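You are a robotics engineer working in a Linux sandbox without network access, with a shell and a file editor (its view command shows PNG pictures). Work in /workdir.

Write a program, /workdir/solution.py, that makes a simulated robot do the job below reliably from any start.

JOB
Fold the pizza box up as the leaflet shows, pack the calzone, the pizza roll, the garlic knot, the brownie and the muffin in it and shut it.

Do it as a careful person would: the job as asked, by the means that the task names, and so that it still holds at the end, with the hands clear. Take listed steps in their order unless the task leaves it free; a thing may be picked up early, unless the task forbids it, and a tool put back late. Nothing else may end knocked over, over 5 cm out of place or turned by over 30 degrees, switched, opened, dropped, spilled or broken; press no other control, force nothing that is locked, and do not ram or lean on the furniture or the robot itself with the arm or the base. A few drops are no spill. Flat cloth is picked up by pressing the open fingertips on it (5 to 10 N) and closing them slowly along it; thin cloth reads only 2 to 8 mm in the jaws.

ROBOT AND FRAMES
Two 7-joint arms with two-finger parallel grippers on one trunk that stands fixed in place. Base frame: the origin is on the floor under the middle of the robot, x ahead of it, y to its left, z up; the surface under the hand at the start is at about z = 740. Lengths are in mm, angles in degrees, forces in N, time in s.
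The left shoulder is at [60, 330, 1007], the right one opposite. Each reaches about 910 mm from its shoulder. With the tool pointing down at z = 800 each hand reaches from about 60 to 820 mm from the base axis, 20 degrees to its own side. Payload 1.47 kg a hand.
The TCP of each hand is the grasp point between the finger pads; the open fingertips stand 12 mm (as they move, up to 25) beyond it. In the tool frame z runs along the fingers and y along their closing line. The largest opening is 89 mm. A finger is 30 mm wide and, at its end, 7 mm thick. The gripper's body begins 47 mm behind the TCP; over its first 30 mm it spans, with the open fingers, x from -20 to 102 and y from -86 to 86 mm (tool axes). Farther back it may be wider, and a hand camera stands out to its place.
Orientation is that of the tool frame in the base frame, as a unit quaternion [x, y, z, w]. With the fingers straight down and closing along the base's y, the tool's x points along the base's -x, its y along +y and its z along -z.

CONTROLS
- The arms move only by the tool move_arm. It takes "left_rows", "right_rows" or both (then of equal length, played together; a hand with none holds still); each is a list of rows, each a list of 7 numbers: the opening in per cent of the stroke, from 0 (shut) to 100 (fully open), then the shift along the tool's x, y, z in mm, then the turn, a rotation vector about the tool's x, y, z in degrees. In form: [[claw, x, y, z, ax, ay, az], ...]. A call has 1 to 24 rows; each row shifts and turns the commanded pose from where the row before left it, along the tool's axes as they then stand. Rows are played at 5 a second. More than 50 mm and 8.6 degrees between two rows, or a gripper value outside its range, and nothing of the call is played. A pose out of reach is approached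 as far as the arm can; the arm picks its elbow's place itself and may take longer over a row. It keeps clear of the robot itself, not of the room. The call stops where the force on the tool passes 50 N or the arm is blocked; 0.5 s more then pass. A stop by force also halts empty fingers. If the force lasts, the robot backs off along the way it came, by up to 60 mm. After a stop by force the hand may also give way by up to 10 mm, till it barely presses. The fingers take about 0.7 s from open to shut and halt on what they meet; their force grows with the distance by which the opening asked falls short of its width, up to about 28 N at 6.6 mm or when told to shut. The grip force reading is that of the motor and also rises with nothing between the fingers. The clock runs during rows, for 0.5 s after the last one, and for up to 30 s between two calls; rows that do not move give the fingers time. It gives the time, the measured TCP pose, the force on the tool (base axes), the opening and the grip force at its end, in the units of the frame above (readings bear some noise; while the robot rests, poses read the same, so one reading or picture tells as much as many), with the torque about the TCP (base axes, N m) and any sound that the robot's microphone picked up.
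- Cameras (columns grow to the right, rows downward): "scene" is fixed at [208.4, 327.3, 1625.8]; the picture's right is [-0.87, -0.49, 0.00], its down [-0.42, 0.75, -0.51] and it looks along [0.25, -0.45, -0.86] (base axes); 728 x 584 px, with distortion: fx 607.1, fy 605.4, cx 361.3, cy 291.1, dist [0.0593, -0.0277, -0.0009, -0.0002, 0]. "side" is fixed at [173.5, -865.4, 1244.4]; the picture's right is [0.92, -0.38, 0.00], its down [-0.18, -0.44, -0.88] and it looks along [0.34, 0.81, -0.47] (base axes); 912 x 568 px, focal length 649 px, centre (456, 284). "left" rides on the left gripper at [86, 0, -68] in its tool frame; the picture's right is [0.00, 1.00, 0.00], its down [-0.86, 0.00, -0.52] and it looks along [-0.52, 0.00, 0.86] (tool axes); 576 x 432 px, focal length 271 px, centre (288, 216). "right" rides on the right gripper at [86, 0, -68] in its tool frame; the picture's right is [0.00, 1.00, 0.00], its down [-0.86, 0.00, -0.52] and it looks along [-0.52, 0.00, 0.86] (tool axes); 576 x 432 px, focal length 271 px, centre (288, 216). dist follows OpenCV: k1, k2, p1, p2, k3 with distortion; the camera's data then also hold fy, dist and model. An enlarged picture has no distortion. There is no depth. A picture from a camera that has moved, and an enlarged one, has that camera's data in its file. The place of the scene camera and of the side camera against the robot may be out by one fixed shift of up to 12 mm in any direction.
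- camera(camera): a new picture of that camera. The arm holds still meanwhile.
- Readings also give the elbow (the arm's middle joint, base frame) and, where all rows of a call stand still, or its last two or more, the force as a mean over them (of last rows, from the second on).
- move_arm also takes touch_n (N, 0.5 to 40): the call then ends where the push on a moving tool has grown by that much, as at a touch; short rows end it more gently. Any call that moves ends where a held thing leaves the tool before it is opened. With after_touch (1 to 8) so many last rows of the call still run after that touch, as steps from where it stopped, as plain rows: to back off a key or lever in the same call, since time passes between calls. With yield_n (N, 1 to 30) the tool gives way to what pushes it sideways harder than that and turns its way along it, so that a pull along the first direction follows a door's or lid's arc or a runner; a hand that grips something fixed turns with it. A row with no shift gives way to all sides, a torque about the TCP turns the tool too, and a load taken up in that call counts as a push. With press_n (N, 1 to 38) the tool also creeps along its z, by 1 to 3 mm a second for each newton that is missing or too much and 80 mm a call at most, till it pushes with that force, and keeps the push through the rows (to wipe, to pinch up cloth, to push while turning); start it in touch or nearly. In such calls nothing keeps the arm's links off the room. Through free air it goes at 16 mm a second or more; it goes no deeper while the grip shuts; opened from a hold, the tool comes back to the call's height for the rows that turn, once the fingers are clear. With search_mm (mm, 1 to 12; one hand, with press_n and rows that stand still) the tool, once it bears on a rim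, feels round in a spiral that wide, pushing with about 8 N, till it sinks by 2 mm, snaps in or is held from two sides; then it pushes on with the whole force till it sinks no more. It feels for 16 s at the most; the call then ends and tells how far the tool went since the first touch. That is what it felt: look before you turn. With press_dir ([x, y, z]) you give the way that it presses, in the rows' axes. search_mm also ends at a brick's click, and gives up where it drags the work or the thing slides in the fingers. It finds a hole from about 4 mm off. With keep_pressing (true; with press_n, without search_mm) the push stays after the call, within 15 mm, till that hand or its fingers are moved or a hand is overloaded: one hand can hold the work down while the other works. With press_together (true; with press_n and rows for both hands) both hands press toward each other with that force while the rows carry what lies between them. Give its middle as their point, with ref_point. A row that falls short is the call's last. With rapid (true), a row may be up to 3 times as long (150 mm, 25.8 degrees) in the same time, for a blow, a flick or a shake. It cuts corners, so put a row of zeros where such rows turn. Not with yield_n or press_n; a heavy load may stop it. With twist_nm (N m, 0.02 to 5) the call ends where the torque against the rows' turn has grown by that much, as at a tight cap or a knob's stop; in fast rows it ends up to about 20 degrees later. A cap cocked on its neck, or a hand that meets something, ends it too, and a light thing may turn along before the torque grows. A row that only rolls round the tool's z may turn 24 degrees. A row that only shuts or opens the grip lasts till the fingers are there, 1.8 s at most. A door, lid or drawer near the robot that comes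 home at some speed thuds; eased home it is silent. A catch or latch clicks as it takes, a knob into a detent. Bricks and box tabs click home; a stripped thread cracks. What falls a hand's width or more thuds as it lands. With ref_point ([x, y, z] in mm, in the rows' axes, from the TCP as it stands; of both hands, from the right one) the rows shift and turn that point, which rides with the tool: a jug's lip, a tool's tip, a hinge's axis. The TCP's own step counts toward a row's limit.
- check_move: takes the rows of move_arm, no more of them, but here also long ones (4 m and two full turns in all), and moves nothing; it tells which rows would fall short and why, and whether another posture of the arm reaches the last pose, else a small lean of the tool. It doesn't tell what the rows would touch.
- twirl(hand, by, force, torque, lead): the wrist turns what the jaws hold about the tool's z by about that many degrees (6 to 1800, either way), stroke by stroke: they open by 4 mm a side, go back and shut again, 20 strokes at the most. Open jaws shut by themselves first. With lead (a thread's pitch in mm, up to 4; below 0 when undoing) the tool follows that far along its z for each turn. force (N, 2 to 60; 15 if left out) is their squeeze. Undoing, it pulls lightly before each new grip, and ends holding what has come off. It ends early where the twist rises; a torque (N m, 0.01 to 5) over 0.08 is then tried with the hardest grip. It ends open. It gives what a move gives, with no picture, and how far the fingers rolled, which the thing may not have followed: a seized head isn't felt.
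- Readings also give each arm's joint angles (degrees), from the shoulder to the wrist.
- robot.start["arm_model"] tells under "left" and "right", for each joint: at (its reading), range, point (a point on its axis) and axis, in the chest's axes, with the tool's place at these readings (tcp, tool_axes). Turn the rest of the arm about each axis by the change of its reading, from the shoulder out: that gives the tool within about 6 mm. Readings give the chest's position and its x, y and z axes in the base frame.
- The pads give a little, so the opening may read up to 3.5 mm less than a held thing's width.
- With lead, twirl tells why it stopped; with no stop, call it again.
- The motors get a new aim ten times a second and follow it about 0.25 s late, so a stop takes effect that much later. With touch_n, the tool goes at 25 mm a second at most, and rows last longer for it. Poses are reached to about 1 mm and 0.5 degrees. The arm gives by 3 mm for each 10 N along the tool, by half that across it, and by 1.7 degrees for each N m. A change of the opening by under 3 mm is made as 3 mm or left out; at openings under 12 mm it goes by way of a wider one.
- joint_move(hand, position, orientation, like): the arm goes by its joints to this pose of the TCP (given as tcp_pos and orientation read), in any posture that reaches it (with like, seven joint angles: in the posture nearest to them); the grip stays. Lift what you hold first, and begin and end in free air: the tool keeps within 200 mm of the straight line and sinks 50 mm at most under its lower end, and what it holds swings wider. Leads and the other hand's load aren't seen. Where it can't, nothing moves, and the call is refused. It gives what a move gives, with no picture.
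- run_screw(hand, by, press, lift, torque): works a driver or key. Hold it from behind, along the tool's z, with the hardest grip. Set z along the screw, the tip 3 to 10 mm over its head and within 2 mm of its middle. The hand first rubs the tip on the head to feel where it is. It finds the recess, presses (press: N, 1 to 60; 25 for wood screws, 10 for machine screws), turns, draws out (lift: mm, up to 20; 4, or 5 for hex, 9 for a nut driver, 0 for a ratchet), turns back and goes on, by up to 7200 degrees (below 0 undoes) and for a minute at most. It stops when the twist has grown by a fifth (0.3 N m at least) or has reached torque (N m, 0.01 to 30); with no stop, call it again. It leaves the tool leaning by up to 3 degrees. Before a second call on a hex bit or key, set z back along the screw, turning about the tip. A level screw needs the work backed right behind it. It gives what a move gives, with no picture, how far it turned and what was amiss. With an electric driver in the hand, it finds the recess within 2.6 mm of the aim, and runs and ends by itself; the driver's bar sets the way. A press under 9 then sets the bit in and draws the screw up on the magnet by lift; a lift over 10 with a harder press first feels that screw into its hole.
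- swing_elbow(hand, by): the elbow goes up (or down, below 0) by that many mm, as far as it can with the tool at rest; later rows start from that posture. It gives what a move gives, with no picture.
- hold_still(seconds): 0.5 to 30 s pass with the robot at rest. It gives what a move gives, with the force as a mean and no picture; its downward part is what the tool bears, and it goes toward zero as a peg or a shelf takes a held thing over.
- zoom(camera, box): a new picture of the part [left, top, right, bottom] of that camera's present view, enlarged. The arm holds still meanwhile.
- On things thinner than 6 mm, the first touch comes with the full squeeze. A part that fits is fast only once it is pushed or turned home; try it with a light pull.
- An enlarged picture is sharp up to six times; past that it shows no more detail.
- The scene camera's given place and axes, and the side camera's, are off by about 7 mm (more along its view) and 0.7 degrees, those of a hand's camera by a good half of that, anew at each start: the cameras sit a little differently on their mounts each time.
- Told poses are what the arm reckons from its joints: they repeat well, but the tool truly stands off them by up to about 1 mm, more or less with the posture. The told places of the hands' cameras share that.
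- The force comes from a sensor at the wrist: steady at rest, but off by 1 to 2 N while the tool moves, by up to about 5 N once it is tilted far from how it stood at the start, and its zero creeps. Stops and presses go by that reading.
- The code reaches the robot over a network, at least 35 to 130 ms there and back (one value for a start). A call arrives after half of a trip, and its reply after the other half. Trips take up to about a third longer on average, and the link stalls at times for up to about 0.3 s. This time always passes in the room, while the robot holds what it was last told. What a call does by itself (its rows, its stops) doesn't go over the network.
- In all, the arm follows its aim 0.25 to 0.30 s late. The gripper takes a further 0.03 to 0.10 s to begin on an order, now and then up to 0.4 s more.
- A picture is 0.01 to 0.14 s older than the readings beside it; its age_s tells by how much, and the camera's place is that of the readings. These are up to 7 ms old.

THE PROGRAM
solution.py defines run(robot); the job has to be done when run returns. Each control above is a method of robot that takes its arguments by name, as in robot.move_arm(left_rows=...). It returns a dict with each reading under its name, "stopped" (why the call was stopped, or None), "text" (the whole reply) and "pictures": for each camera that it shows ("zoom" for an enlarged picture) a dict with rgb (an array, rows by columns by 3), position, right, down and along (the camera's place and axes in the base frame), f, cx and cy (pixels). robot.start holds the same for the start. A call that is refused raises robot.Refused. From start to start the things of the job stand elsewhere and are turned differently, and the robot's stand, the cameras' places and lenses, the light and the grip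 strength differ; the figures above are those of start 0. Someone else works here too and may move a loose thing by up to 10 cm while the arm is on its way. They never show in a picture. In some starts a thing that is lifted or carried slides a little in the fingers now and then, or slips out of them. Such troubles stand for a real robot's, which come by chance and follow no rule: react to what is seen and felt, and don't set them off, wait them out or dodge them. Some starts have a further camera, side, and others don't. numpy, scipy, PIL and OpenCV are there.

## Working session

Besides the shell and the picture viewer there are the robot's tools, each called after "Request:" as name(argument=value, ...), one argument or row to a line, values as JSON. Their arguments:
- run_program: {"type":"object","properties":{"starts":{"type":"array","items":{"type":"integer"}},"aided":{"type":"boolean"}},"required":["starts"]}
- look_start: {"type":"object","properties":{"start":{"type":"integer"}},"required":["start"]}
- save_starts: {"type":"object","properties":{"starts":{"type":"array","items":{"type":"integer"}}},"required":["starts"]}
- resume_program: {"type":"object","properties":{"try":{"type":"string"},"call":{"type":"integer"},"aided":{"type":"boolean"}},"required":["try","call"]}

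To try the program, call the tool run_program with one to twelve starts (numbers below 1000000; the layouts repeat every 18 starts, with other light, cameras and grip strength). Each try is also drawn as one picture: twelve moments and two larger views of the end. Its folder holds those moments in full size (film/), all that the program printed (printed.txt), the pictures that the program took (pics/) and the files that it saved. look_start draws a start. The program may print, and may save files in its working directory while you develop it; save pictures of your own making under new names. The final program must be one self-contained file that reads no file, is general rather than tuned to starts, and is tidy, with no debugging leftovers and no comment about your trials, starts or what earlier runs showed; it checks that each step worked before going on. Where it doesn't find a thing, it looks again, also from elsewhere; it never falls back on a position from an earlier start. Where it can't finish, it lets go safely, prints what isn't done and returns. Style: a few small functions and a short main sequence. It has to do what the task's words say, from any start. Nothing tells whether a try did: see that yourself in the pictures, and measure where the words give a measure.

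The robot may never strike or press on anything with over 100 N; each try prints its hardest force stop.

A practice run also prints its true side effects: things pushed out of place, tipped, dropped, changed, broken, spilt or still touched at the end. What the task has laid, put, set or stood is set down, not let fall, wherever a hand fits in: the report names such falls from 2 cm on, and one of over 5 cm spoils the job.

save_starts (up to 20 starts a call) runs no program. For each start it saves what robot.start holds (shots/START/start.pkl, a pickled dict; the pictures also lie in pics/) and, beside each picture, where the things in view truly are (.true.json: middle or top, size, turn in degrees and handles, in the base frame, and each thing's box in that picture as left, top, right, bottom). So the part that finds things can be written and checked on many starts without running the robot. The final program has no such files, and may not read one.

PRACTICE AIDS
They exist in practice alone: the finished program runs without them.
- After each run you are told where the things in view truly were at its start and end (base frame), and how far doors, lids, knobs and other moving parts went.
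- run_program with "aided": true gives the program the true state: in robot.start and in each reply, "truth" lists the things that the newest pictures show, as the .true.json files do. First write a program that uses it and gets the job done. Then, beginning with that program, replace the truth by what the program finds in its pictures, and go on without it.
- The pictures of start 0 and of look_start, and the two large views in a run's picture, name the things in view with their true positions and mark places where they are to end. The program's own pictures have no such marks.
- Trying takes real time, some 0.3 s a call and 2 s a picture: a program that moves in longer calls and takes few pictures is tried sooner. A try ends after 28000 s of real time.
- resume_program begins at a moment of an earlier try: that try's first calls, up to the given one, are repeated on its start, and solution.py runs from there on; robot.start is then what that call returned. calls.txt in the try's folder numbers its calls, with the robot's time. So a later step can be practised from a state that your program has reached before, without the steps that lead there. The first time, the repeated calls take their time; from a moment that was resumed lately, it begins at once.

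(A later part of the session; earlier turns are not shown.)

Request:
resume_program(
  try="090_start215",
  call=300,
)

```text
start 215: the program ran to its end; ended at 610 s after 4 calls; force stops 0; side effects: none; picture: runs/106_start215/film.png
truly, at the start (base frame, mm): pizza box middle [379.0, -92.0, 741.0], turned -178.0 degrees; calzone middle [333.0, 203.0, 764.0], turned -88.0 degrees; pizza box inside top [379.0, -94.0, 743.0], turned -178.0 degrees; pizza roll middle [435.0, 209.0, 763.0], turned -88.0 degrees; garlic knot middle [536.0, 212.0, 763.0], turned -88.0 degrees; brownie middle [385.0, 136.0, 763.0], turned -88.0 degrees; muffin middle [487.0, 139.0, 766.0], turned -88.0 degrees; bread board middle [436.0, 173.0, 746.0], turned -88.0 degrees; pizza box front wall middle [374.0, 24.0, 741.0], turned to -0.0 degrees (shut 90.0, open 0.0); pizza box left side middle [490.0, -87.0, 741.0], turned to 0.0 degrees (shut 90.0, open 0.0); pizza box wall top middle [373.0, 49.0, 741.0], turned to 0.0 degrees (shut 90.0, open 0.0); pizza box right side middle [269.0, -96.0, 741.0], turned to 0.0 degrees (shut 90.0, open 0.0); pizza box left front ear middle [485.0, 30.0, 741.0], turned to -0.0 degrees (shut 90.0, open 0.0); pizza box inner wall middle [372.0, 73.0, 741.0], turned to 0.0 degrees (shut 90.0, open 0.0); pizza box right front ear middle [264.0, 21.0, 741.0], turned to -0.0 degrees (shut 90.0, open 0.0); pizza box back wall middle [384.0, -208.0, 741.0], turned to -0.0 degrees (shut 90.0, open 0.0)
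truly, at the end (base frame, mm): pizza box middle [440.0, -35.0, 741.0], turned -172.0 degrees; calzone middle [441.0, -36.0, 755.0], turned -171.0 degrees; pizza box inside top [441.0, -36.0, 743.0], turned -172.0 degrees; pizza roll middle [413.0, -95.0, 754.0], turned -93.0 degrees; garlic knot middle [490.0, -80.0, 754.0], turned -96.0 degrees; brownie middle [395.0, 0.0, 754.0], turned -79.0 degrees; muffin middle [473.0, 13.0, 757.0], turned -91.0 degrees; pizza box lid flap middle [460.0, -173.0, 937.0], turned to 103.5 degrees (shut 90.0, open 0.0); pizza box left lid wing middle [561.0, -163.0, 853.0], turned to 2.5 degrees (shut 90.0, open 0.0); pizza box lid middle [461.0, -177.0, 850.0], turned to 53.4 degrees (shut 90.0, open 0.0); pizza box right lid wing middle [361.0, -190.0, 854.0], turned to 7.7 degrees (shut 90.0, open 0.0); pizza box left back ear middle [518.0, -118.0, 763.0], turned to 83.8 degrees (shut 90.0, open 0.0); pizza box right side middle [352.0, -47.0, 763.0], turned to 89.7 degrees (shut 90.0, open 0.0); pizza box left side middle [529.0, -22.0, 763.0], turned to 89.9 degrees (shut 90.0, open 0.0); pizza box right back ear middle [390.0, -136.0, 763.0], turned to 83.4 degrees (shut 90.0, open 0.0); pizza box back wall middle [457.0, -147.0, 752.0], turned to 28.6 degrees (shut 90.0, open 0.0)
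truly, parts that move: pizza box front wall turns from 90 (shut) to 0 (open) degrees: -0 at the start, -0 to -0 on the way, -0 at the end; pizza box left side turns from 90 (shut) to 0 (open) degrees: 0 at the start, 0 to 92 on the way, 89.9 at the end; pizza box wall top turns from 90 (shut) to 0 (open) degrees: 0 at the start, 0 to 74.9 on the way, 74.7 at the end; pizza box right side turns from 90 (shut) to 0 (open) degrees: 0 at the start, 0 to 92.1 on the way, 89.7 at the end; pizza box left front ear turns from 90 (shut) to 0 (open) degrees: -0 at the start, -0 to 89.6 on the way, 89.6 at the end; pizza box inner wall turns from 90 (shut) to 0 (open) degrees: 0 at the start, 0 to 104 on the way, 104 at the end; pizza box right front ear turns from 90 (shut) to 0 (open) degrees: -0 at the start, -0 to -0 on the way, -0 at the end; pizza box back wall turns from 90 (shut) to 0 (open) degrees: -0 at the start, -0 to 61.9 on the way, 28.6 at the end
```

```bash
cd /workdir; cp final_106.py solution.py
```

```text
(no output)
```

Request:
run_program(
  starts=[218,219,220,221,222,223,224,225,226,227,228,229],
)

```text
start 218: the program ran to its end; ended at 727 s after 374 calls; force stops 0; side effects: none; picture: runs/107_start218/film.png
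truly, at the start (base frame, mm): pizza box middle [448.0, -166.0, 741.0], turned 153.0 degrees; calzone middle [325.0, 188.0, 764.0], turned -87.0 degrees; pizza box inside top [448.0, -167.0, 743.0], turned 153.0 degrees; pizza roll middle [426.0, 196.0, 763.0], turned -87.0 degrees; garlic knot middle [528.0, 200.0, 763.0], turned -87.0 degrees; brownie middle [379.0, 121.0, 763.0], turned -87.0 degrees; muffin middle [481.0, 126.0, 766.0], turned -87.0 degrees; pizza box front wall middle [500.0, -62.0, 741.0], turned to -0.0 degrees (shut 90.0, open 0.0); pizza box wall top middle [512.0, -40.0, 741.0], turned to 0.0 degrees (shut 90.0, open 0.0); pizza box right front ear middle [403.0, -11.0, 741.0], turned to -0.0 degrees (shut 90.0, open 0.0); pizza box inner wall middle [523.0, -18.0, 741.0], turned to 0.0 degrees (shut 90.0, open 0.0); pizza box right side middle [350.0, -116.0, 741.0], turned to 0.0 degrees (shut 90.0, open 0.0); bread board middle [428.0, 160.0, 746.0], turned -87.0 degrees; pizza box left front ear middle [600.0, -110.0, 741.0], turned to -0.0 degrees (shut 90.0, open 0.0); pizza box left side middle [547.0, -215.0, 741.0], turned to 0.0 degrees (shut 90.0, open 0.0); dishtowel middle [677.0, 156.0, 768.0], its own corners [[634.0, 176.0, 741.0], [664.0, 237.0, 766.0], [632.0, 220.0, 768.0], [717.0, 38.0, 754.0]], 16% lying open
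truly, at the end (base frame, mm): pizza box middle [414.0, -75.0, 741.0], turned 173.0 degrees; calzone middle [460.0, -37.0, 754.0], turned -6.0 degrees; pizza box inside top [413.0, -77.0, 743.0], turned 173.0 degrees; pizza roll middle [414.0, -77.0, 754.0], turned -108.0 degrees; garlic knot middle [369.0, -122.0, 754.0], turned -111.0 degrees; brownie middle [448.0, -133.0, 754.0], turned -97.0 degrees; muffin middle [380.0, -26.0, 757.0], turned -108.0 degrees; pizza box wall top middle [424.0, 16.0, 785.0], turned to 76.0 degrees (shut 90.0, open 0.0); pizza box lid middle [413.0, -79.0, 783.0], turned to 90.1 degrees (shut 90.0, open 0.0); pizza box left back ear middle [468.0, -172.0, 763.0], turned to 90.0 degrees (shut 90.0, open 0.0); pizza box left lid wing middle [498.0, -86.0, 767.0], turned to 87.3 degrees (shut 90.0, open 0.0); pizza box left side middle [502.0, -85.0, 763.0], turned to 89.0 degrees (shut 90.0, open 0.0); pizza box lid flap middle [423.0, 5.0, 766.0], turned to 103.4 degrees (shut 90.0, open 0.0); pizza box inner wall middle [424.0, 12.0, 765.0], turned to 102.8 degrees (shut 90.0, open 0.0); pizza box front wall middle [424.0, 19.0, 763.0], turned to 89.5 degrees (shut 90.0, open 0.0); pizza box right front ear middle [362.0, 23.0, 763.0], turned to 89.6 degrees (shut 90.0, open 0.0)
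truly, parts that move: pizza box front wall turns from 90 (shut) to 0 (open) degrees: -0 at the start, -0.3 to 90.7 on the way, 89.5 at the end; pizza box wall top turns from 90 (shut) to 0 (open) degrees: 0 at the start, 0 to 81.7 on the way, 76 at the end; pizza box right front ear turns from 90 (shut) to 0 (open) degrees: -0 at the start, -3.6 to 159.3 on the way, 89.6 at the end; pizza box inner wall turns from 90 (shut) to 0 (open) degrees: 0 at the start, -3.6 to 130 on the way, 102.8 at the end; pizza box right side turns from 90 (shut) to 0 (open) degrees: 0 at the start, -0.1 to 137 on the way, 88.5 at the end; pizza box left front ear turns from 90 (shut) to 0 (open) degrees: -0 at the start, -3.5 to 158.1 on the way, 89.6 at the end; pizza box left side turns from 90 (shut) to 0 (open) degrees: 0 at the start, 0 to 136.1 on the way, 89 at the end; pizza box lid flap turns from 90 (shut) to 0 (open) degrees: 0 at the start, 0 to 172 on the way, 103.4 at the end
Done: the box is folded, packed and shut.

start 219: the program ran to its end; ended at 646 s after 318 calls; force stops 0; side effects: none; picture: runs/107_start219/film.png
truly, at the start (base frame, mm): pizza box middle [438.0, -147.0, 741.0], turned 179.0 degrees; calzone middle [314.0, 191.0, 764.0], turned -82.0 degrees; pizza box inside top [438.0, -149.0, 743.0], turned 179.0 degrees; pizza roll middle [415.0, 209.0, 763.0], turned -82.0 degrees; garlic knot middle [516.0, 223.0, 763.0], turned -82.0 degrees; brownie middle [374.0, 130.0, 763.0], turned -82.0 degrees; muffin middle [476.0, 144.0, 766.0], turned -82.0 degrees; pizza box front wall middle [440.0, -32.0, 741.0], turned to -0.0 degrees (shut 90.0, open 0.0); pizza box wall top middle [440.0, -7.0, 741.0], turned to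 0.0 degrees (shut 90.0, open 0.0); pizza box left side middle [549.0, -149.0, 741.0], turned to 0.0 degrees (shut 90.0, open 0.0); pizza box inner wall middle [440.0, 18.0, 741.0], turned to 0.0 degrees (shut 90.0, open 0.0); pizza box left front ear middle [550.0, -31.0, 741.0], turned to -0.0 degrees (shut 90.0, open 0.0); pizza box right side middle [327.0, -146.0, 741.0], turned to 0.0 degrees (shut 90.0, open 0.0); pizza box right front ear middle [329.0, -28.0, 741.0], turned to -0.0 degrees (shut 90.0, open 0.0); bread board middle [420.0, 173.0, 746.0], turned -82.0 degrees; pizza box back wall middle [437.0, -263.0, 741.0], turned to -0.0 degrees (shut 90.0, open 0.0)
truly, at the end (base frame, mm): pizza box middle [414.0, -78.0, 741.0], turned 173.0 degrees; calzone middle [456.0, -35.0, 755.0], turned 172.0 degrees; pizza box inside top [414.0, -80.0, 743.0], turned 173.0 degrees; pizza roll middle [417.0, -78.0, 754.0], turned -163.0 degrees; garlic knot middle [371.0, -118.0, 754.0], turned -108.0 degrees; brownie middle [449.0, -135.0, 754.0], turned -97.0 degrees; muffin middle [383.0, -28.0, 757.0], turned -106.0 degrees; pizza box wall top middle [425.0, 12.0, 785.0], turned to 75.0 degrees (shut 90.0, open 0.0); pizza box lid middle [413.0, -83.0, 783.0], turned to 90.1 degrees (shut 90.0, open 0.0); pizza box left back ear middle [467.0, -176.0, 763.0], turned to 90.0 degrees (shut 90.0, open 0.0); pizza box left lid wing middle [498.0, -91.0, 767.0], turned to 87.3 degrees (shut 90.0, open 0.0); pizza box left side middle [502.0, -89.0, 763.0], turned to 89.0 degrees (shut 90.0, open 0.0); pizza box lid flap middle [424.0, 2.0, 766.0], turned to 100.6 degrees (shut 90.0, open 0.0); pizza box inner wall middle [425.0, 8.0, 765.0], turned to 103.7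 degrees (shut 90.0, open 0.0); pizza box front wall middle [426.0, 15.0, 763.0], turned to 89.6 degrees (shut 90.0, open 0.0); pizza box right front ear middle [364.0, 20.0, 763.0], turned to 89.6 degrees (shut 90.0, open 0.0)
truly, parts that move: pizza box front wall turns from 90 (shut) to 0 (open) degrees: -0 at the start, -0.3 to 90.7 on the way, 89.6 at the end; pizza box wall top turns from 90 (shut) to 0 (open) degrees: 0 at the start, 0 to 81.3 on the way, 75 at the end; pizza box left side turns from 90 (shut) to 0 (open) degrees: 0 at the start, 0 to 136.7 on the way, 89 at the end; pizza box inner wall turns from 90 (shut) to 0 (open) degrees: 0 at the start, -4.8 to 127.3 on the way, 103.7 at the end; pizza box left front ear turns from 90 (shut) to 0 (open) degrees: -0 at the start, -4.8 to 160.9 on the way, 89.6 at the end; pizza box right side turns from 90 (shut) to 0 (open) degrees: 0 at the start, 0 to 137.6 on the way, 88.5 at the end; pizza box right front ear turns from 90 (shut) to 0 (open) degrees: -0 at the start, -4.4 to 158.3 on the way, 89.6 at the end; pizza box back wall turns from 90 (shut) to 0 (open) degrees: -0 at the start, -0.2 to 90.6 on the way, 90.5 at the end
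Done: the box is folded, packed and shut.

start 220: the program ran to its end; ended at 63 s after 38 calls; force stops 0; side effects: none; picture: runs/107_start220/film.png
truly, at the start (base frame, mm): pizza box middle [351.0, -175.0, 741.0], turned -179.0 degrees; calzone middle [315.0, 192.0, 764.0], turned -89.0 degrees; pizza box inside top [351.0, -176.0, 743.0], turned -179.0 degrees; pizza roll middle [417.0, 196.0, 763.0], turned -89.0 degrees; garlic knot middle [519.0, 197.0, 763.0], turned -89.0 degrees; brownie middle [367.0, 123.0, 763.0], turned -89.0 degrees; muffin middle [469.0, 124.0, 766.0], turned -89.0 degrees; pizza box left front ear middle [459.0, -55.0, 741.0], turned to -0.0 degrees (shut 90.0, open 0.0); pizza box left side middle [462.0, -172.0, 741.0], turned to 0.0 degrees (shut 90.0, open 0.0); pizza box front wall middle [349.0, -59.0, 741.0], turned to -0.0 degrees (shut 90.0, open 0.0); pizza box wall top middle [348.0, -34.0, 741.0], turned to 0.0 degrees (shut 90.0, open 0.0); pizza box inner wall middle [348.0, -10.0, 741.0], turned to 0.0 degrees (shut 90.0, open 0.0); pizza box left back ear middle [464.0, -287.0, 741.0], turned to 0.0 degrees (shut 90.0, open 0.0); pizza box back wall middle [354.0, -290.0, 741.0], turned to -0.0 degrees (shut 90.0, open 0.0); pizza box right front ear middle [238.0, -59.0, 741.0], turned to -0.0 degrees (shut 90.0, open 0.0); pizza box right side middle [240.0, -177.0, 741.0], turned to 0.0 degrees (shut 90.0, open 0.0)
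truly, at the end (base frame, mm): pizza box middle [345.0, -177.0, 741.0], turned -179.0 degrees; calzone middle [315.0, 192.0, 764.0], turned -89.0 degrees; pizza box inside top [345.0, -178.0, 743.0], turned -179.0 degrees; pizza roll middle [417.0, 196.0, 763.0], turned -89.0 degrees; garlic knot middle [519.0, 197.0, 763.0], turned -89.0 degrees; brownie middle [367.0, 123.0, 763.0], turned -89.0 degrees; muffin middle [469.0, 124.0, 766.0], turned -89.0 degrees; pizza box left side middle [453.0, -176.0, 751.0], turned to 27.4 degrees (shut 90.0, open 0.0); pizza box left front ear middle [452.0, -58.0, 751.0], turned to 0.0 degrees (shut 90.0, open 0.0); pizza box left back ear middle [454.0, -291.0, 751.0], turned to 0.0 degrees (shut 90.0, open 0.0); pizza box front wall middle [344.0, -61.0, 742.0], turned to 0.1 degrees (shut 90.0, open 0.0); pizza box back wall middle [346.0, -292.0, 741.0], turned to -0.0 degrees (shut 90.0, open 0.0); pizza box wall top middle [344.0, -36.0, 742.0], turned to -0.0 degrees (shut 90.0, open 0.0); pizza box right front ear middle [233.0, -60.0, 742.0], turned to 0.0 degrees (shut 90.0, open 0.0); pizza box leaflet middle [750.0, -191.0, 873.0], turned -88.0 degrees; pizza box right side middle [234.0, -178.0, 742.0], turned to 0.2 degrees (shut 90.0, open 0.0)
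truly, parts that move: pizza box left front ear turns from 90 (shut) to 0 (open) degrees: -0 at the start, -0 to -0 on the way, 0 at the end; pizza box left side turns from 90 (shut) to 0 (open) degrees: 0 at the start, 0 to 27.4 on the way, 27.4 at the end; pizza box front wall turns from 90 (shut) to 0 (open) degrees: -0 at the start, -0 to 0.1 on the way, 0.1 at the end; pizza box wall top turns from 90 (shut) to 0 (open) degrees: 0 at the start, 0 to 0 on the way, -0 at the end; pizza box inner wall turns from 90 (shut) to 0 (open) degrees: 0 at the start, 0 to 0 on the way, -0 at the end; pizza box left back ear turns from 90 (shut) to 0 (open) degrees: 0 at the start, 0 to 0 on the way, 0 at the end; pizza box back wall turns from 90 (shut) to 0 (open) degrees: -0 at the start, -0 to 0.2 on the way, -0 at the end; pizza box right front ear turns from 90 (shut) to 0 (open) degrees: -0 at the start, -0 to -0 on the way, 0 at the end
Stopped: the box was not found. Not done: raise far wall, draw home, raise near wall, fold ears, raise front wall, lock front wall, raise back wall, fold far wing, fold near wing, fold flap, pack, tuck flap, guide wings, press lid

start 221: the program ran to its end; ended at 233 s after 120 calls; force stops 1, the hardest at 50 N; side effects: none; picture: runs/107_start221/film.png
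truly, at the start (base frame, mm): pizza box middle [374.0, -173.0, 741.0], turned 171.0 degrees; calzone middle [301.0, 192.0, 764.0], turned -83.0 degrees; pizza box inside top [374.0, -175.0, 743.0], turned 171.0 degrees; pizza roll middle [402.0, 209.0, 763.0], turned -83.0 degrees; garlic knot middle [503.0, 222.0, 763.0], turned -83.0 degrees; brownie middle [361.0, 131.0, 763.0], turned -83.0 degrees; muffin middle [462.0, 144.0, 766.0], turned -83.0 degrees; pizza box left side middle [484.0, -191.0, 741.0], turned to 0.0 degrees (shut 90.0, open 0.0); dishtowel middle [677.0, 156.0, 768.0], its own corners [[634.0, 176.0, 741.0], [664.0, 237.0, 766.0], [632.0, 220.0, 768.0], [717.0, 38.0, 754.0]], 16% lying open; pizza box front wall middle [393.0, -59.0, 741.0], turned to -0.0 degrees (shut 90.0, open 0.0); pizza box left front ear middle [503.0, -75.0, 741.0], turned to -0.0 degrees (shut 90.0, open 0.0); pizza box left back ear middle [465.0, -304.0, 741.0], turned to 0.0 degrees (shut 90.0, open 0.0); pizza box back wall middle [356.0, -287.0, 741.0], turned to -0.0 degrees (shut 90.0, open 0.0); pizza box wall top middle [397.0, -34.0, 741.0], turned to 0.0 degrees (shut 90.0, open 0.0); pizza box inner wall middle [401.0, -10.0, 741.0], turned to 0.0 degrees (shut 90.0, open 0.0); pizza box right side middle [265.0, -155.0, 741.0], turned to 0.0 degrees (shut 90.0, open 0.0)
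truly, at the end (base frame, mm): pizza box middle [432.0, -159.0, 741.0], turned 176.0 degrees; calzone middle [301.0, 192.0, 764.0], turned -83.0 degrees; pizza box inside top [431.0, -161.0, 743.0], turned 176.0 degrees; pizza roll middle [402.0, 209.0, 763.0], turned -83.0 degrees; garlic knot middle [503.0, 222.0, 763.0], turned -83.0 degrees; brownie middle [361.0, 131.0, 763.0], turned -83.0 degrees; muffin middle [462.0, 144.0, 766.0], turned -83.0 degrees; pizza box right back ear middle [356.0, -244.0, 767.0], turned to 92.2 degrees (shut 90.0, open 0.0); pizza box inner wall middle [441.0, -12.0, 770.0], turned to 60.5 degrees (shut 90.0, open 0.0); pizza box left back ear middle [495.0, -254.0, 768.0], turned to 90.3 degrees (shut 90.0, open 0.0); pizza box left front ear middle [505.0, -69.0, 768.0], turned to 81.4 degrees (shut 90.0, open 0.0); pizza box right side middle [339.0, -153.0, 763.0], turned to 78.8 degrees (shut 90.0, open 0.0); pizza box left side middle [525.0, -166.0, 763.0], turned to 77.7 degrees (shut 90.0, open 0.0); pizza box back wall middle [424.0, -275.0, 741.0], turned to 0.0 degrees (shut 90.0, open 0.0); pizza box wall top middle [441.0, -19.0, 748.0], turned to 11.1 degrees (shut 90.0, open 0.0); pizza box front wall middle [439.0, -44.0, 744.0], turned to 7.2 degrees (shut 90.0, open 0.0)
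truly, parts that move: pizza box left side turns from 90 (shut) to 0 (open) degrees: 0 at the start, 0 to 134.5 on the way, 77.7 at the end; pizza box front wall turns from 90 (shut) to 0 (open) degrees: -0 at the start, -0.3 to 43.5 on the way, 7.2 at the end; pizza box left front ear turns from 90 (shut) to 0 (open) degrees: -0 at the start, -0.7 to 157.4 on the way, 81.4 at the end; pizza box left back ear turns from 90 (shut) to 0 (open) degrees: 0 at the start, -0.7 to 158.2 on the way, 90.3 at the end; pizza box back wall turns from 90 (shut) to 0 (open) degrees: -0 at the start, -0 to 0.4 on the way, 0 at the end; pizza box wall top turns from 90 (shut) to 0 (open) degrees: 0 at the start, 0 to 26.6 on the way, 11.1 at the end; pizza box inner wall turns from 90 (shut) to 0 (open) degrees: 0 at the start, -3.5 to 106 on the way, 60.5 at the end; pizza box right side turns from 90 (shut) to 0 (open) degrees: 0 at the start, 0 to 136.5 on the way, 78.8 at the end
Stopped: the left hand was stopped: stopped in row 4 (left hand): the force on the tool passed its limit at 50 N (the readings are from after the stop); the commanded pose is now the measured one. Not done: lock front wall, raise back wall, fold far wing, fold near wing, fold flap, pack, tuck flap, guide wings, press lid

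start 222: the program ran to its end; ended at 611 s after 306 calls; force stops 0; side effects: none; picture: runs/107_start222/film.png
truly, at the start (base frame, mm): pizza box middle [459.0, -137.0, 741.0], turned 174.0 degrees; calzone middle [334.0, 194.0, 764.0], turned -93.0 degrees; pizza box inside top [459.0, -138.0, 743.0], turned 174.0 degrees; pizza roll middle [436.0, 192.0, 763.0], turned -93.0 degrees; garlic knot middle [538.0, 186.0, 763.0], turned -93.0 degrees; brownie middle [381.0, 122.0, 763.0], turned -93.0 degrees; muffin middle [483.0, 117.0, 766.0], turned -93.0 degrees; dishtowel middle [677.0, 156.0, 768.0], its own corners [[634.0, 176.0, 741.0], [664.0, 237.0, 766.0], [632.0, 220.0, 768.0], [717.0, 38.0, 754.0]], 16% lying open; pizza box right side middle [349.0, -125.0, 741.0], turned to 0.0 degrees (shut 90.0, open 0.0); bread board middle [434.0, 156.0, 746.0], turned -93.0 degrees; pizza box right back ear middle [337.0, -240.0, 741.0], turned to 0.0 degrees (shut 90.0, open 0.0); pizza box right front ear middle [361.0, -8.0, 741.0], turned to -0.0 degrees (shut 90.0, open 0.0); pizza box back wall middle [447.0, -252.0, 741.0], turned to -0.0 degrees (shut 90.0, open 0.0); pizza box front wall middle [471.0, -21.0, 741.0], turned to -0.0 degrees (shut 90.0, open 0.0); pizza box wall top middle [473.0, 3.0, 741.0], turned to 0.0 degrees (shut 90.0, open 0.0); pizza box inner wall middle [476.0, 28.0, 741.0], turned to 0.0 degrees (shut 90.0, open 0.0)
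truly, at the end (base frame, mm): pizza box middle [414.0, -76.0, 741.0], turned 175.0 degrees; calzone middle [415.0, -73.0, 755.0], turned 175.0 degrees; pizza box inside top [414.0, -78.0, 743.0], turned 175.0 degrees; pizza roll middle [370.0, -121.0, 754.0], turned -113.0 degrees; garlic knot middle [446.0, -128.0, 754.0], turned -110.0 degrees; brownie middle [376.0, -28.0, 754.0], turned -95.0 degrees; muffin middle [455.0, -31.0, 757.0], turned -112.0 degrees; pizza box wall top middle [422.0, 15.0, 785.0], turned to 74.6 degrees (shut 90.0, open 0.0); pizza box left back ear middle [470.0, -172.0, 763.0], turned to 90.2 degrees (shut 90.0, open 0.0); pizza box lid middle [414.0, -80.0, 782.0], turned to 91.1 degrees (shut 90.0, open 0.0); pizza box left lid wing middle [499.0, -86.0, 765.0], turned to 87.4 degrees (shut 90.0, open 0.0); pizza box left side middle [503.0, -84.0, 763.0], turned to 89.1 degrees (shut 90.0, open 0.0); pizza box inner wall middle [422.0, 11.0, 765.0], turned to 104.1 degrees (shut 90.0, open 0.0); pizza box lid flap middle [421.0, 4.0, 763.0], turned to 103.4 degrees (shut 90.0, open 0.0); pizza box front wall middle [422.0, 18.0, 763.0], turned to 89.6 degrees (shut 90.0, open 0.0); pizza box right front ear middle [360.0, 20.0, 763.0], turned to 89.6 degrees (shut 90.0, open 0.0)
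truly, parts that move: pizza box right side turns from 90 (shut) to 0 (open) degrees: 0 at the start, 0 to 136.8 on the way, 88.5 at the end; pizza box right back ear turns from 90 (shut) to 0 (open) degrees: 0 at the start, -3.4 to 162.2 on the way, 90 at the end; pizza box right front ear turns from 90 (shut) to 0 (open) degrees: -0 at the start, -3.2 to 161 on the way, 89.6 at the end; pizza box back wall turns from 90 (shut) to 0 (open) degrees: -0 at the start, -0.6 to 90.2 on the way, 90.2 at the end; pizza box front wall turns from 90 (shut) to 0 (open) degrees: -0 at the start, -0.3 to 90.7 on the way, 89.6 at the end; pizza box wall top turns from 90 (shut) to 0 (open) degrees: 0 at the start, 0 to 80.6 on the way, 74.6 at the end; pizza box inner wall turns from 90 (shut) to 0 (open) degrees: 0 at the start, -3.6 to 131.6 on the way, 104.1 at the end; pizza box right lid wing turns from 90 (shut) to 0 (open) degrees: 0 at the start, -0.3 to 115.1 on the way, 87.4 at the end
Done: the box is folded, packed and shut.

start 223: the program ran to its end; ended at 626 s after 311 calls; force stops 0; side effects: none; picture: runs/107_start223/film.png
truly, at the start (base frame, mm): pizza box middle [450.0, -160.0, 741.0], turned 170.0 degrees; calzone middle [325.0, 204.0, 764.0], turned -87.0 degrees; pizza box inside top [450.0, -161.0, 743.0], turned 170.0 degrees; pizza roll middle [427.0, 213.0, 763.0], turned -87.0 degrees; garlic knot middle [528.0, 218.0, 763.0], turned -87.0 degrees; brownie middle [379.0, 138.0, 763.0], turned -87.0 degrees; muffin middle [481.0, 144.0, 766.0], turned -87.0 degrees; pizza box right front ear middle [361.0, -25.0, 741.0], turned to -0.0 degrees (shut 90.0, open 0.0); pizza box right side middle [341.0, -141.0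, 741.0], turned to 0.0 degrees (shut 90.0, open 0.0); pizza box front wall middle [470.0, -45.0, 741.0], turned to -0.0 degrees (shut 90.0, open 0.0); pizza box wall top middle [474.0, -21.0, 741.0], turned to 0.0 degrees (shut 90.0, open 0.0); bread board middle [428.0, 177.0, 746.0], turned -87.0 degrees; pizza box inner wall middle [478.0, 3.0, 741.0], turned to 0.0 degrees (shut 90.0, open 0.0); pizza box right back ear middle [322.0, -254.0, 741.0], turned to 0.0 degrees (shut 90.0, open 0.0); pizza box left front ear middle [579.0, -62.0, 741.0], turned to -0.0 degrees (shut 90.0, open 0.0); pizza box left side middle [559.0, -178.0, 741.0], turned to 0.0 degrees (shut 90.0, open 0.0)
truly, at the end (base frame, mm): pizza box middle [408.0, -74.0, 741.0], turned 174.0 degrees; calzone middle [408.0, -70.0, 755.0], turned 174.0 degrees; pizza box inside top [407.0, -76.0, 743.0], turned 174.0 degrees; pizza roll middle [362.0, -119.0, 754.0], turned -106.0 degrees; garlic knot middle [441.0, -123.0, 754.0], turned -110.0 degrees; brownie middle [451.0, -30.0, 754.0], turned -95.0 degrees; muffin middle [372.0, -22.0, 757.0], turned -106.0 degrees; pizza box wall top middle [417.0, 17.0, 785.0], turned to 75.1 degrees (shut 90.0, open 0.0); pizza box lid middle [407.0, -79.0, 783.0], turned to 90.2 degrees (shut 90.0, open 0.0); pizza box left back ear middle [463.0, -171.0, 763.0], turned to 90.3 degrees (shut 90.0, open 0.0); pizza box left lid wing middle [492.0, -84.0, 767.0], turned to 87.3 degrees (shut 90.0, open 0.0); pizza box left side middle [497.0, -83.0, 763.0], turned to 89.0 degrees (shut 90.0, open 0.0); pizza box lid flap middle [416.0, 6.0, 766.0], turned to 103.4 degrees (shut 90.0, open 0.0); pizza box inner wall middle [416.0, 13.0, 765.0],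 turned to 103.6 degrees (shut 90.0, open 0.0); pizza box front wall middle [417.0, 20.0, 763.0], turned to 89.6 degrees (shut 90.0, open 0.0); pizza box left front ear middle [479.0, 10.0, 763.0], turned to 89.6 degrees (shut 90.0, open 0.0)
truly, parts that move: pizza box right front ear turns from 90 (shut) to 0 (open) degrees: -0 at the start, -3.5 to 157 on the way, 89.6 at the end; pizza box right side turns from 90 (shut) to 0 (open) degrees: 0 at the start, 0 to 136.9 on the way, 88.5 at the end; pizza box front wall turns from 90 (shut) to 0 (open) degrees: -0 at the start, -0.3 to 90.7 on the way, 89.6 at the end; pizza box wall top turns from 90 (shut) to 0 (open) degrees: 0 at the start, 0 to 81.2 on the way, 75.1 at the end; pizza box inner wall turns from 90 (shut) to 0 (open) degrees: 0 at the start, -3.3 to 131.9 on the way, 103.6 at the end; pizza box right back ear turns from 90 (shut) to 0 (open) degrees: 0 at the start, -3.6 to 160.5 on the way, 91.2 at the end; pizza box left front ear turns from 90 (shut) to 0 (open) degrees: -0 at the start, -4.2 to 159.1 on the way, 89.6 at the end; pizza box left side turns from 90 (shut) to 0 (open) degrees: 0 at the start, 0 to 136.4 on the way, 89 at the end
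Done: the box is folded, packed and shut.

start 224: the program ran to its end; ended at 643 s after 308 calls; force stops 0; side effects: none; picture: runs/107_start224/film.png
truly, at the start (base frame, mm): pizza box middle [516.0, -141.0, 741.0], turned 166.0 degrees; calzone middle [330.0, 195.0, 764.0], turned -92.0 degrees; pizza box inside top [516.0, -142.0, 743.0], turned 166.0 degrees; pizza roll middle [432.0, 194.0, 763.0], turned -92.0 degrees; garlic knot middle [534.0, 190.0, 763.0], turned -92.0 degrees; brownie middle [378.0, 124.0, 763.0], turned -92.0 degrees; muffin middle [480.0, 120.0, 766.0], turned -92.0 degrees; pizza box right side middle [409.0, -115.0, 741.0], turned to 0.0 degrees (shut 90.0, open 0.0); pizza box right back ear middle [381.0, -226.0, 741.0], turned to 0.0 degrees (shut 90.0, open 0.0); pizza box back wall middle [489.0, -253.0, 741.0], turned to -0.0 degrees (shut 90.0, open 0.0); pizza box right front ear middle [437.0, 0.0, 741.0], turned to -0.0 degrees (shut 90.0, open 0.0); pizza box front wall middle [544.0, -28.0, 741.0], turned to -0.0 degrees (shut 90.0, open 0.0); pizza box wall top middle [549.0, -4.0, 741.0], turned to 0.0 degrees (shut 90.0, open 0.0); pizza box left side middle [624.0, -167.0, 741.0], turned to 0.0 degrees (shut 90.0, open 0.0); bread board middle [431.0, 158.0, 746.0], turned -92.0 degrees; pizza box right lid wing middle [363.0, -339.0, 741.0], turned to 0.0 degrees (shut 90.0, open 0.0)
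truly, at the end (base frame, mm): pizza box middle [414.0, -77.0, 741.0], turned 174.0 degrees; calzone middle [412.0, -76.0, 755.0], turned 172.0 degrees; pizza box inside top [414.0, -79.0, 743.0], turned 174.0 degrees; pizza roll middle [370.0, -125.0, 754.0], turned -112.0 degrees; garlic knot middle [447.0, -132.0, 754.0], turned -111.0 degrees; brownie middle [379.0, -29.0, 754.0], turned -96.0 degrees; muffin middle [455.0, -36.0, 757.0], turned -112.0 degrees; pizza box wall top middle [423.0, 13.0, 785.0], turned to 74.2 degrees (shut 90.0, open 0.0); pizza box lid middle [413.0, -82.0, 783.0], turned to 90.7 degrees (shut 90.0, open 0.0); pizza box left back ear middle [469.0, -174.0, 763.0], turned to 90.2 degrees (shut 90.0, open 0.0); pizza box left lid wing middle [498.0, -88.0, 766.0], turned to 87.4 degrees (shut 90.0, open 0.0); pizza box left side middle [503.0, -87.0, 763.0], turned to 89.1 degrees (shut 90.0, open 0.0); pizza box lid flap middle [422.0, 2.0, 764.0], turned to 103.4 degrees (shut 90.0, open 0.0); pizza box inner wall middle [423.0, 9.0, 765.0], turned to 104.5 degrees (shut 90.0, open 0.0); pizza box front wall middle [424.0, 16.0, 763.0], turned to 89.6 degrees (shut 90.0, open 0.0); pizza box right front ear middle [362.0, 20.0, 763.0], turned to 89.6 degrees (shut 90.0, open 0.0)
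truly, parts that move: pizza box right side turns from 90 (shut) to 0 (open) degrees: 0 at the start, 0 to 136.4 on the way, 88.4 at the end; pizza box right back ear turns from 90 (shut) to 0 (open) degrees: 0 at the start, -2.9 to 155.9 on the way, 89.8 at the end; pizza box back wall turns from 90 (shut) to 0 (open) degrees: -0 at the start, -0.3 to 90.6 on the way, 90.4 at the end; pizza box right front ear turns from 90 (shut) to 0 (open) degrees: -0 at the start, -2.7 to 157.3 on the way, 89.6 at the end; pizza box front wall turns from 90 (shut) to 0 (open) degrees: -0 at the start, -0.3 to 90.8 on the way, 89.6 at the end; pizza box wall top turns from 90 (shut) to 0 (open) degrees: 0 at the start, 0 to 80.9 on the way, 74.2 at the end; pizza box left side turns from 90 (shut) to 0 (open) degrees: 0 at the start, 0 to 136.1 on the way, 89.1 at the end; pizza box right lid wing turns from 90 (shut) to 0 (open) degrees: 0 at the start, -0.1 to 114.8 on the way, 87.4 at the end
Done: the box is folded, packed and shut.

start 225: the program ran to its end; ended at 652 s after 305 calls; force stops 0; side effects: none; picture: runs/107_start225/film.png
truly, at the start (base frame, mm): pizza box middle [476.0, -153.0, 741.0], turned 150.0 degrees; calzone middle [341.0, 186.0, 764.0], turned -85.0 degrees; pizza box inside top [475.0, -155.0, 743.0], turned 150.0 degrees; pizza roll middle [442.0, 198.0, 763.0], turned -85.0 degrees; garlic knot middle [544.0, 207.0, 763.0], turned -85.0 degrees; brownie middle [397.0, 122.0, 763.0], turned -85.0 degrees; muffin middle [499.0, 130.0, 766.0], turned -85.0 degrees; bread board middle [445.0, 162.0, 746.0], turned -85.0 degrees; dishtowel middle [677.0, 156.0, 768.0], its own corners [[634.0, 176.0, 741.0],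 [664.0, 237.0, 766.0], [632.0, 220.0, 768.0], [717.0, 38.0, 754.0]], 16% lying open; pizza box right front ear middle [441.0, 4.0, 741.0], turned to -0.0 degrees (shut 90.0, open 0.0); pizza box inner wall middle [560.0, -11.0, 741.0], turned to 0.0 degrees (shut 90.0, open 0.0); pizza box right side middle [381.0, -97.0, 741.0], turned to 0.0 degrees (shut 90.0, open 0.0); pizza box wall top middle [548.0, -32.0, 741.0], turned to 0.0 degrees (shut 90.0, open 0.0); pizza box right back ear middle [323.0, -197.0, 741.0], turned to 0.0 degrees (shut 90.0, open 0.0); pizza box front wall middle [535.0, -54.0, 741.0], turned to -0.0 degrees (shut 90.0, open 0.0); pizza box back wall middle [418.0, -253.0, 741.0], turned to -0.0 degrees (shut 90.0, open 0.0)
truly, at the end (base frame, mm): pizza box middle [411.0, -79.0, 741.0], turned 169.0 degrees; calzone middle [413.0, -78.0, 755.0], turned 170.0 degrees; pizza box inside top [410.0, -80.0, 743.0], turned 169.0 degrees; pizza roll middle [363.0, -120.0, 754.0], turned -109.0 degrees; garlic knot middle [444.0, -135.0, 754.0], turned -114.0 degrees; brownie middle [380.0, -27.0, 754.0], turned -100.0 degrees; muffin middle [456.0, -40.0, 757.0], turned -112.0 degrees; pizza box wall top middle [428.0, 11.0, 785.0], turned to 75.1 degrees (shut 90.0, open 0.0); pizza box lid middle [410.0, -83.0, 782.0], turned to 91.0 degrees (shut 90.0, open 0.0); pizza box left lid wing middle [494.0, -97.0, 765.0], turned to 87.4 degrees (shut 90.0, open 0.0); pizza box left side middle [499.0, -95.0, 763.0], turned to 89.1 degrees (shut 90.0, open 0.0); pizza box left back ear middle [458.0, -180.0, 763.0], turned to 90.0 degrees (shut 90.0, open 0.0); pizza box inner wall middle [427.0, 7.0, 765.0], turned to 103.7 degrees (shut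 90.0, open 0.0); pizza box lid flap middle [426.0, 0.0, 763.0], turned to 103.4 degrees (shut 90.0, open 0.0); pizza box front wall middle [428.0, 14.0, 763.0], turned to 89.6 degrees (shut 90.0, open 0.0); pizza box right front ear middle [366.0, 22.0, 763.0], turned to 89.6 degrees (shut 90.0, open 0.0)
truly, parts that move: pizza box right front ear turns from 90 (shut) to 0 (open) degrees: -0 at the start, -4 to 160.2 on the way, 89.6 at the end; pizza box inner wall turns from 90 (shut) to 0 (open) degrees: 0 at the start, -4.1 to 128.4 on the way, 103.7 at the end; pizza box right side turns from 90 (shut) to 0 (open) degrees: 0 at the start, 0 to 137.3 on the way, 89.1 at the end; pizza box wall top turns from 90 (shut) to 0 (open) degrees: 0 at the start, 0 to 80.8 on the way, 75.1 at the end; pizza box right back ear turns from 90 (shut) to 0 (open) degrees: 0 at the start, -4.2 to 161.1 on the way, 91.7 at the end; pizza box front wall turns from 90 (shut) to 0 (open) degrees: -0 at the start, -0.3 to 90.6 on the way, 89.6 at the end; pizza box back wall turns from 90 (shut) to 0 (open) degrees: -0 at the start, -0.1 to 90.6 on the way, 88.7 at the end; pizza box lid flap turns from 90 (shut) to 0 (open) degrees: 0 at the start, 0 to 172 on the way, 103.4 at the end
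Done: the box is folded, packed and shut.

start 226: the program ran to its end; ended at 619 s after 305 calls; force stops 0; side effects: none; picture: runs/107_start226/film.png
truly, at the start (base frame, mm): pizza box middle [467.0, -144.0, 741.0], turned 170.0 degrees; calzone middle [344.0, 189.0, 764.0], turned -90.0 degrees; pizza box inside top [466.0, -146.0, 743.0], turned 170.0 degrees; pizza roll middle [446.0, 191.0, 763.0], turned -90.0 degrees; garlic knot middle [548.0, 191.0, 763.0], turned -90.0 degrees; brownie middle [394.0, 120.0, 763.0], turned -90.0 degrees; muffin middle [496.0, 119.0, 766.0], turned -90.0 degrees; pizza box right side middle [358.0, -124.0, 741.0], turned to 0.0 degrees (shut 90.0, open 0.0); bread board middle [445.0, 155.0, 746.0], turned -90.0 degrees; pizza box back wall middle [446.0, -258.0, 741.0], turned to -0.0 degrees (shut 90.0, open 0.0); pizza box front wall middle [487.0, -30.0, 741.0], turned to -0.0 degrees (shut 90.0, open 0.0); pizza box right back ear middle [337.0, -237.0, 741.0], turned to 0.0 degrees (shut 90.0, open 0.0); pizza box left side middle [575.0, -164.0, 741.0], turned to 0.0 degrees (shut 90.0, open 0.0); pizza box wall top middle [492.0, -6.0, 741.0], turned to 0.0 degrees (shut 90.0, open 0.0); pizza box right front ear middle [379.0, -8.0, 741.0], turned to -0.0 degrees (shut 90.0, open 0.0); pizza box inner wall middle [496.0, 18.0, 741.0], turned to 0.0 degrees (shut 90.0, open 0.0)
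truly, at the end (base frame, mm): pizza box middle [409.0, -76.0, 741.0], turned 173.0 degrees; calzone middle [407.0, -73.0, 755.0], turned 172.0 degrees; pizza box inside top [409.0, -78.0, 743.0], turned 173.0 degrees; pizza roll middle [364.0, -120.0, 754.0], turned -111.0 degrees; garlic knot middle [440.0, -129.0, 754.0], turned -112.0 degrees; brownie middle [374.0, -24.0, 754.0], turned -96.0 degrees; muffin middle [453.0, -33.0, 757.0], turned -112.0 degrees; pizza box wall top middle [420.0, 14.0, 785.0], turned to 74.5 degrees (shut 90.0, open 0.0); pizza box lid middle [408.0, -81.0, 782.0], turned to 90.8 degrees (shut 90.0, open 0.0); pizza box left back ear middle [462.0, -174.0, 763.0], turned to 92.2 degrees (shut 90.0, open 0.0); pizza box left lid wing middle [493.0, -89.0, 766.0], turned to 87.4 degrees (shut 90.0, open 0.0); pizza box left side middle [498.0, -88.0, 763.0], turned to 89.1 degrees (shut 90.0, open 0.0); pizza box inner wall middle [420.0, 10.0, 765.0], turned to 104.2 degrees (shut 90.0, open 0.0); pizza box lid flap middle [419.0, 3.0, 763.0], turned to 103.4 degrees (shut 90.0, open 0.0); pizza box front wall middle [421.0, 17.0, 763.0], turned to 89.6 degrees (shut 90.0, open 0.0); pizza box left front ear middle [482.0, 6.0, 763.0], turned to 89.6 degrees (shut 90.0, open 0.0)
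truly, parts that move: pizza box right side turns from 90 (shut) to 0 (open) degrees: 0 at the start, 0 to 136.9 on the way, 88.4 at the end; pizza box back wall turns from 90 (shut) to 0 (open) degrees: -0 at the start, -0.3 to 90.6 on the way, 90.6 at the end; pizza box front wall turns from 90 (shut) to 0 (open) degrees: -0 at the start, -0.3 to 90.7 on the way, 89.6 at the end; pizza box right back ear turns from 90 (shut) to 0 (open) degrees: 0 at the start, -3.6 to 162.3 on the way, 92.4 at the end; pizza box left side turns from 90 (shut) to 0 (open) degrees: 0 at the start, 0 to 136.3 on the way, 89.1 at the end; pizza box wall top turns from 90 (shut) to 0 (open) degrees: 0 at the start, 0 to 80.7 on the way, 74.5 at the end; pizza box right front ear turns from 90 (shut) to 0 (open) degrees: -0 at the start, -3.5 to 157.7 on the way, 89.6 at the end; pizza box inner wall turns from 90 (shut) to 0 (open) degrees: 0 at the start, -3.9 to 130 on the way, 104.2 at the end
Done: the box is folded, packed and shut.

start 227: the program ran to its end; ended at 609 s after 306 calls; force stops 0; side effects: none; picture: runs/107_start227/film.png
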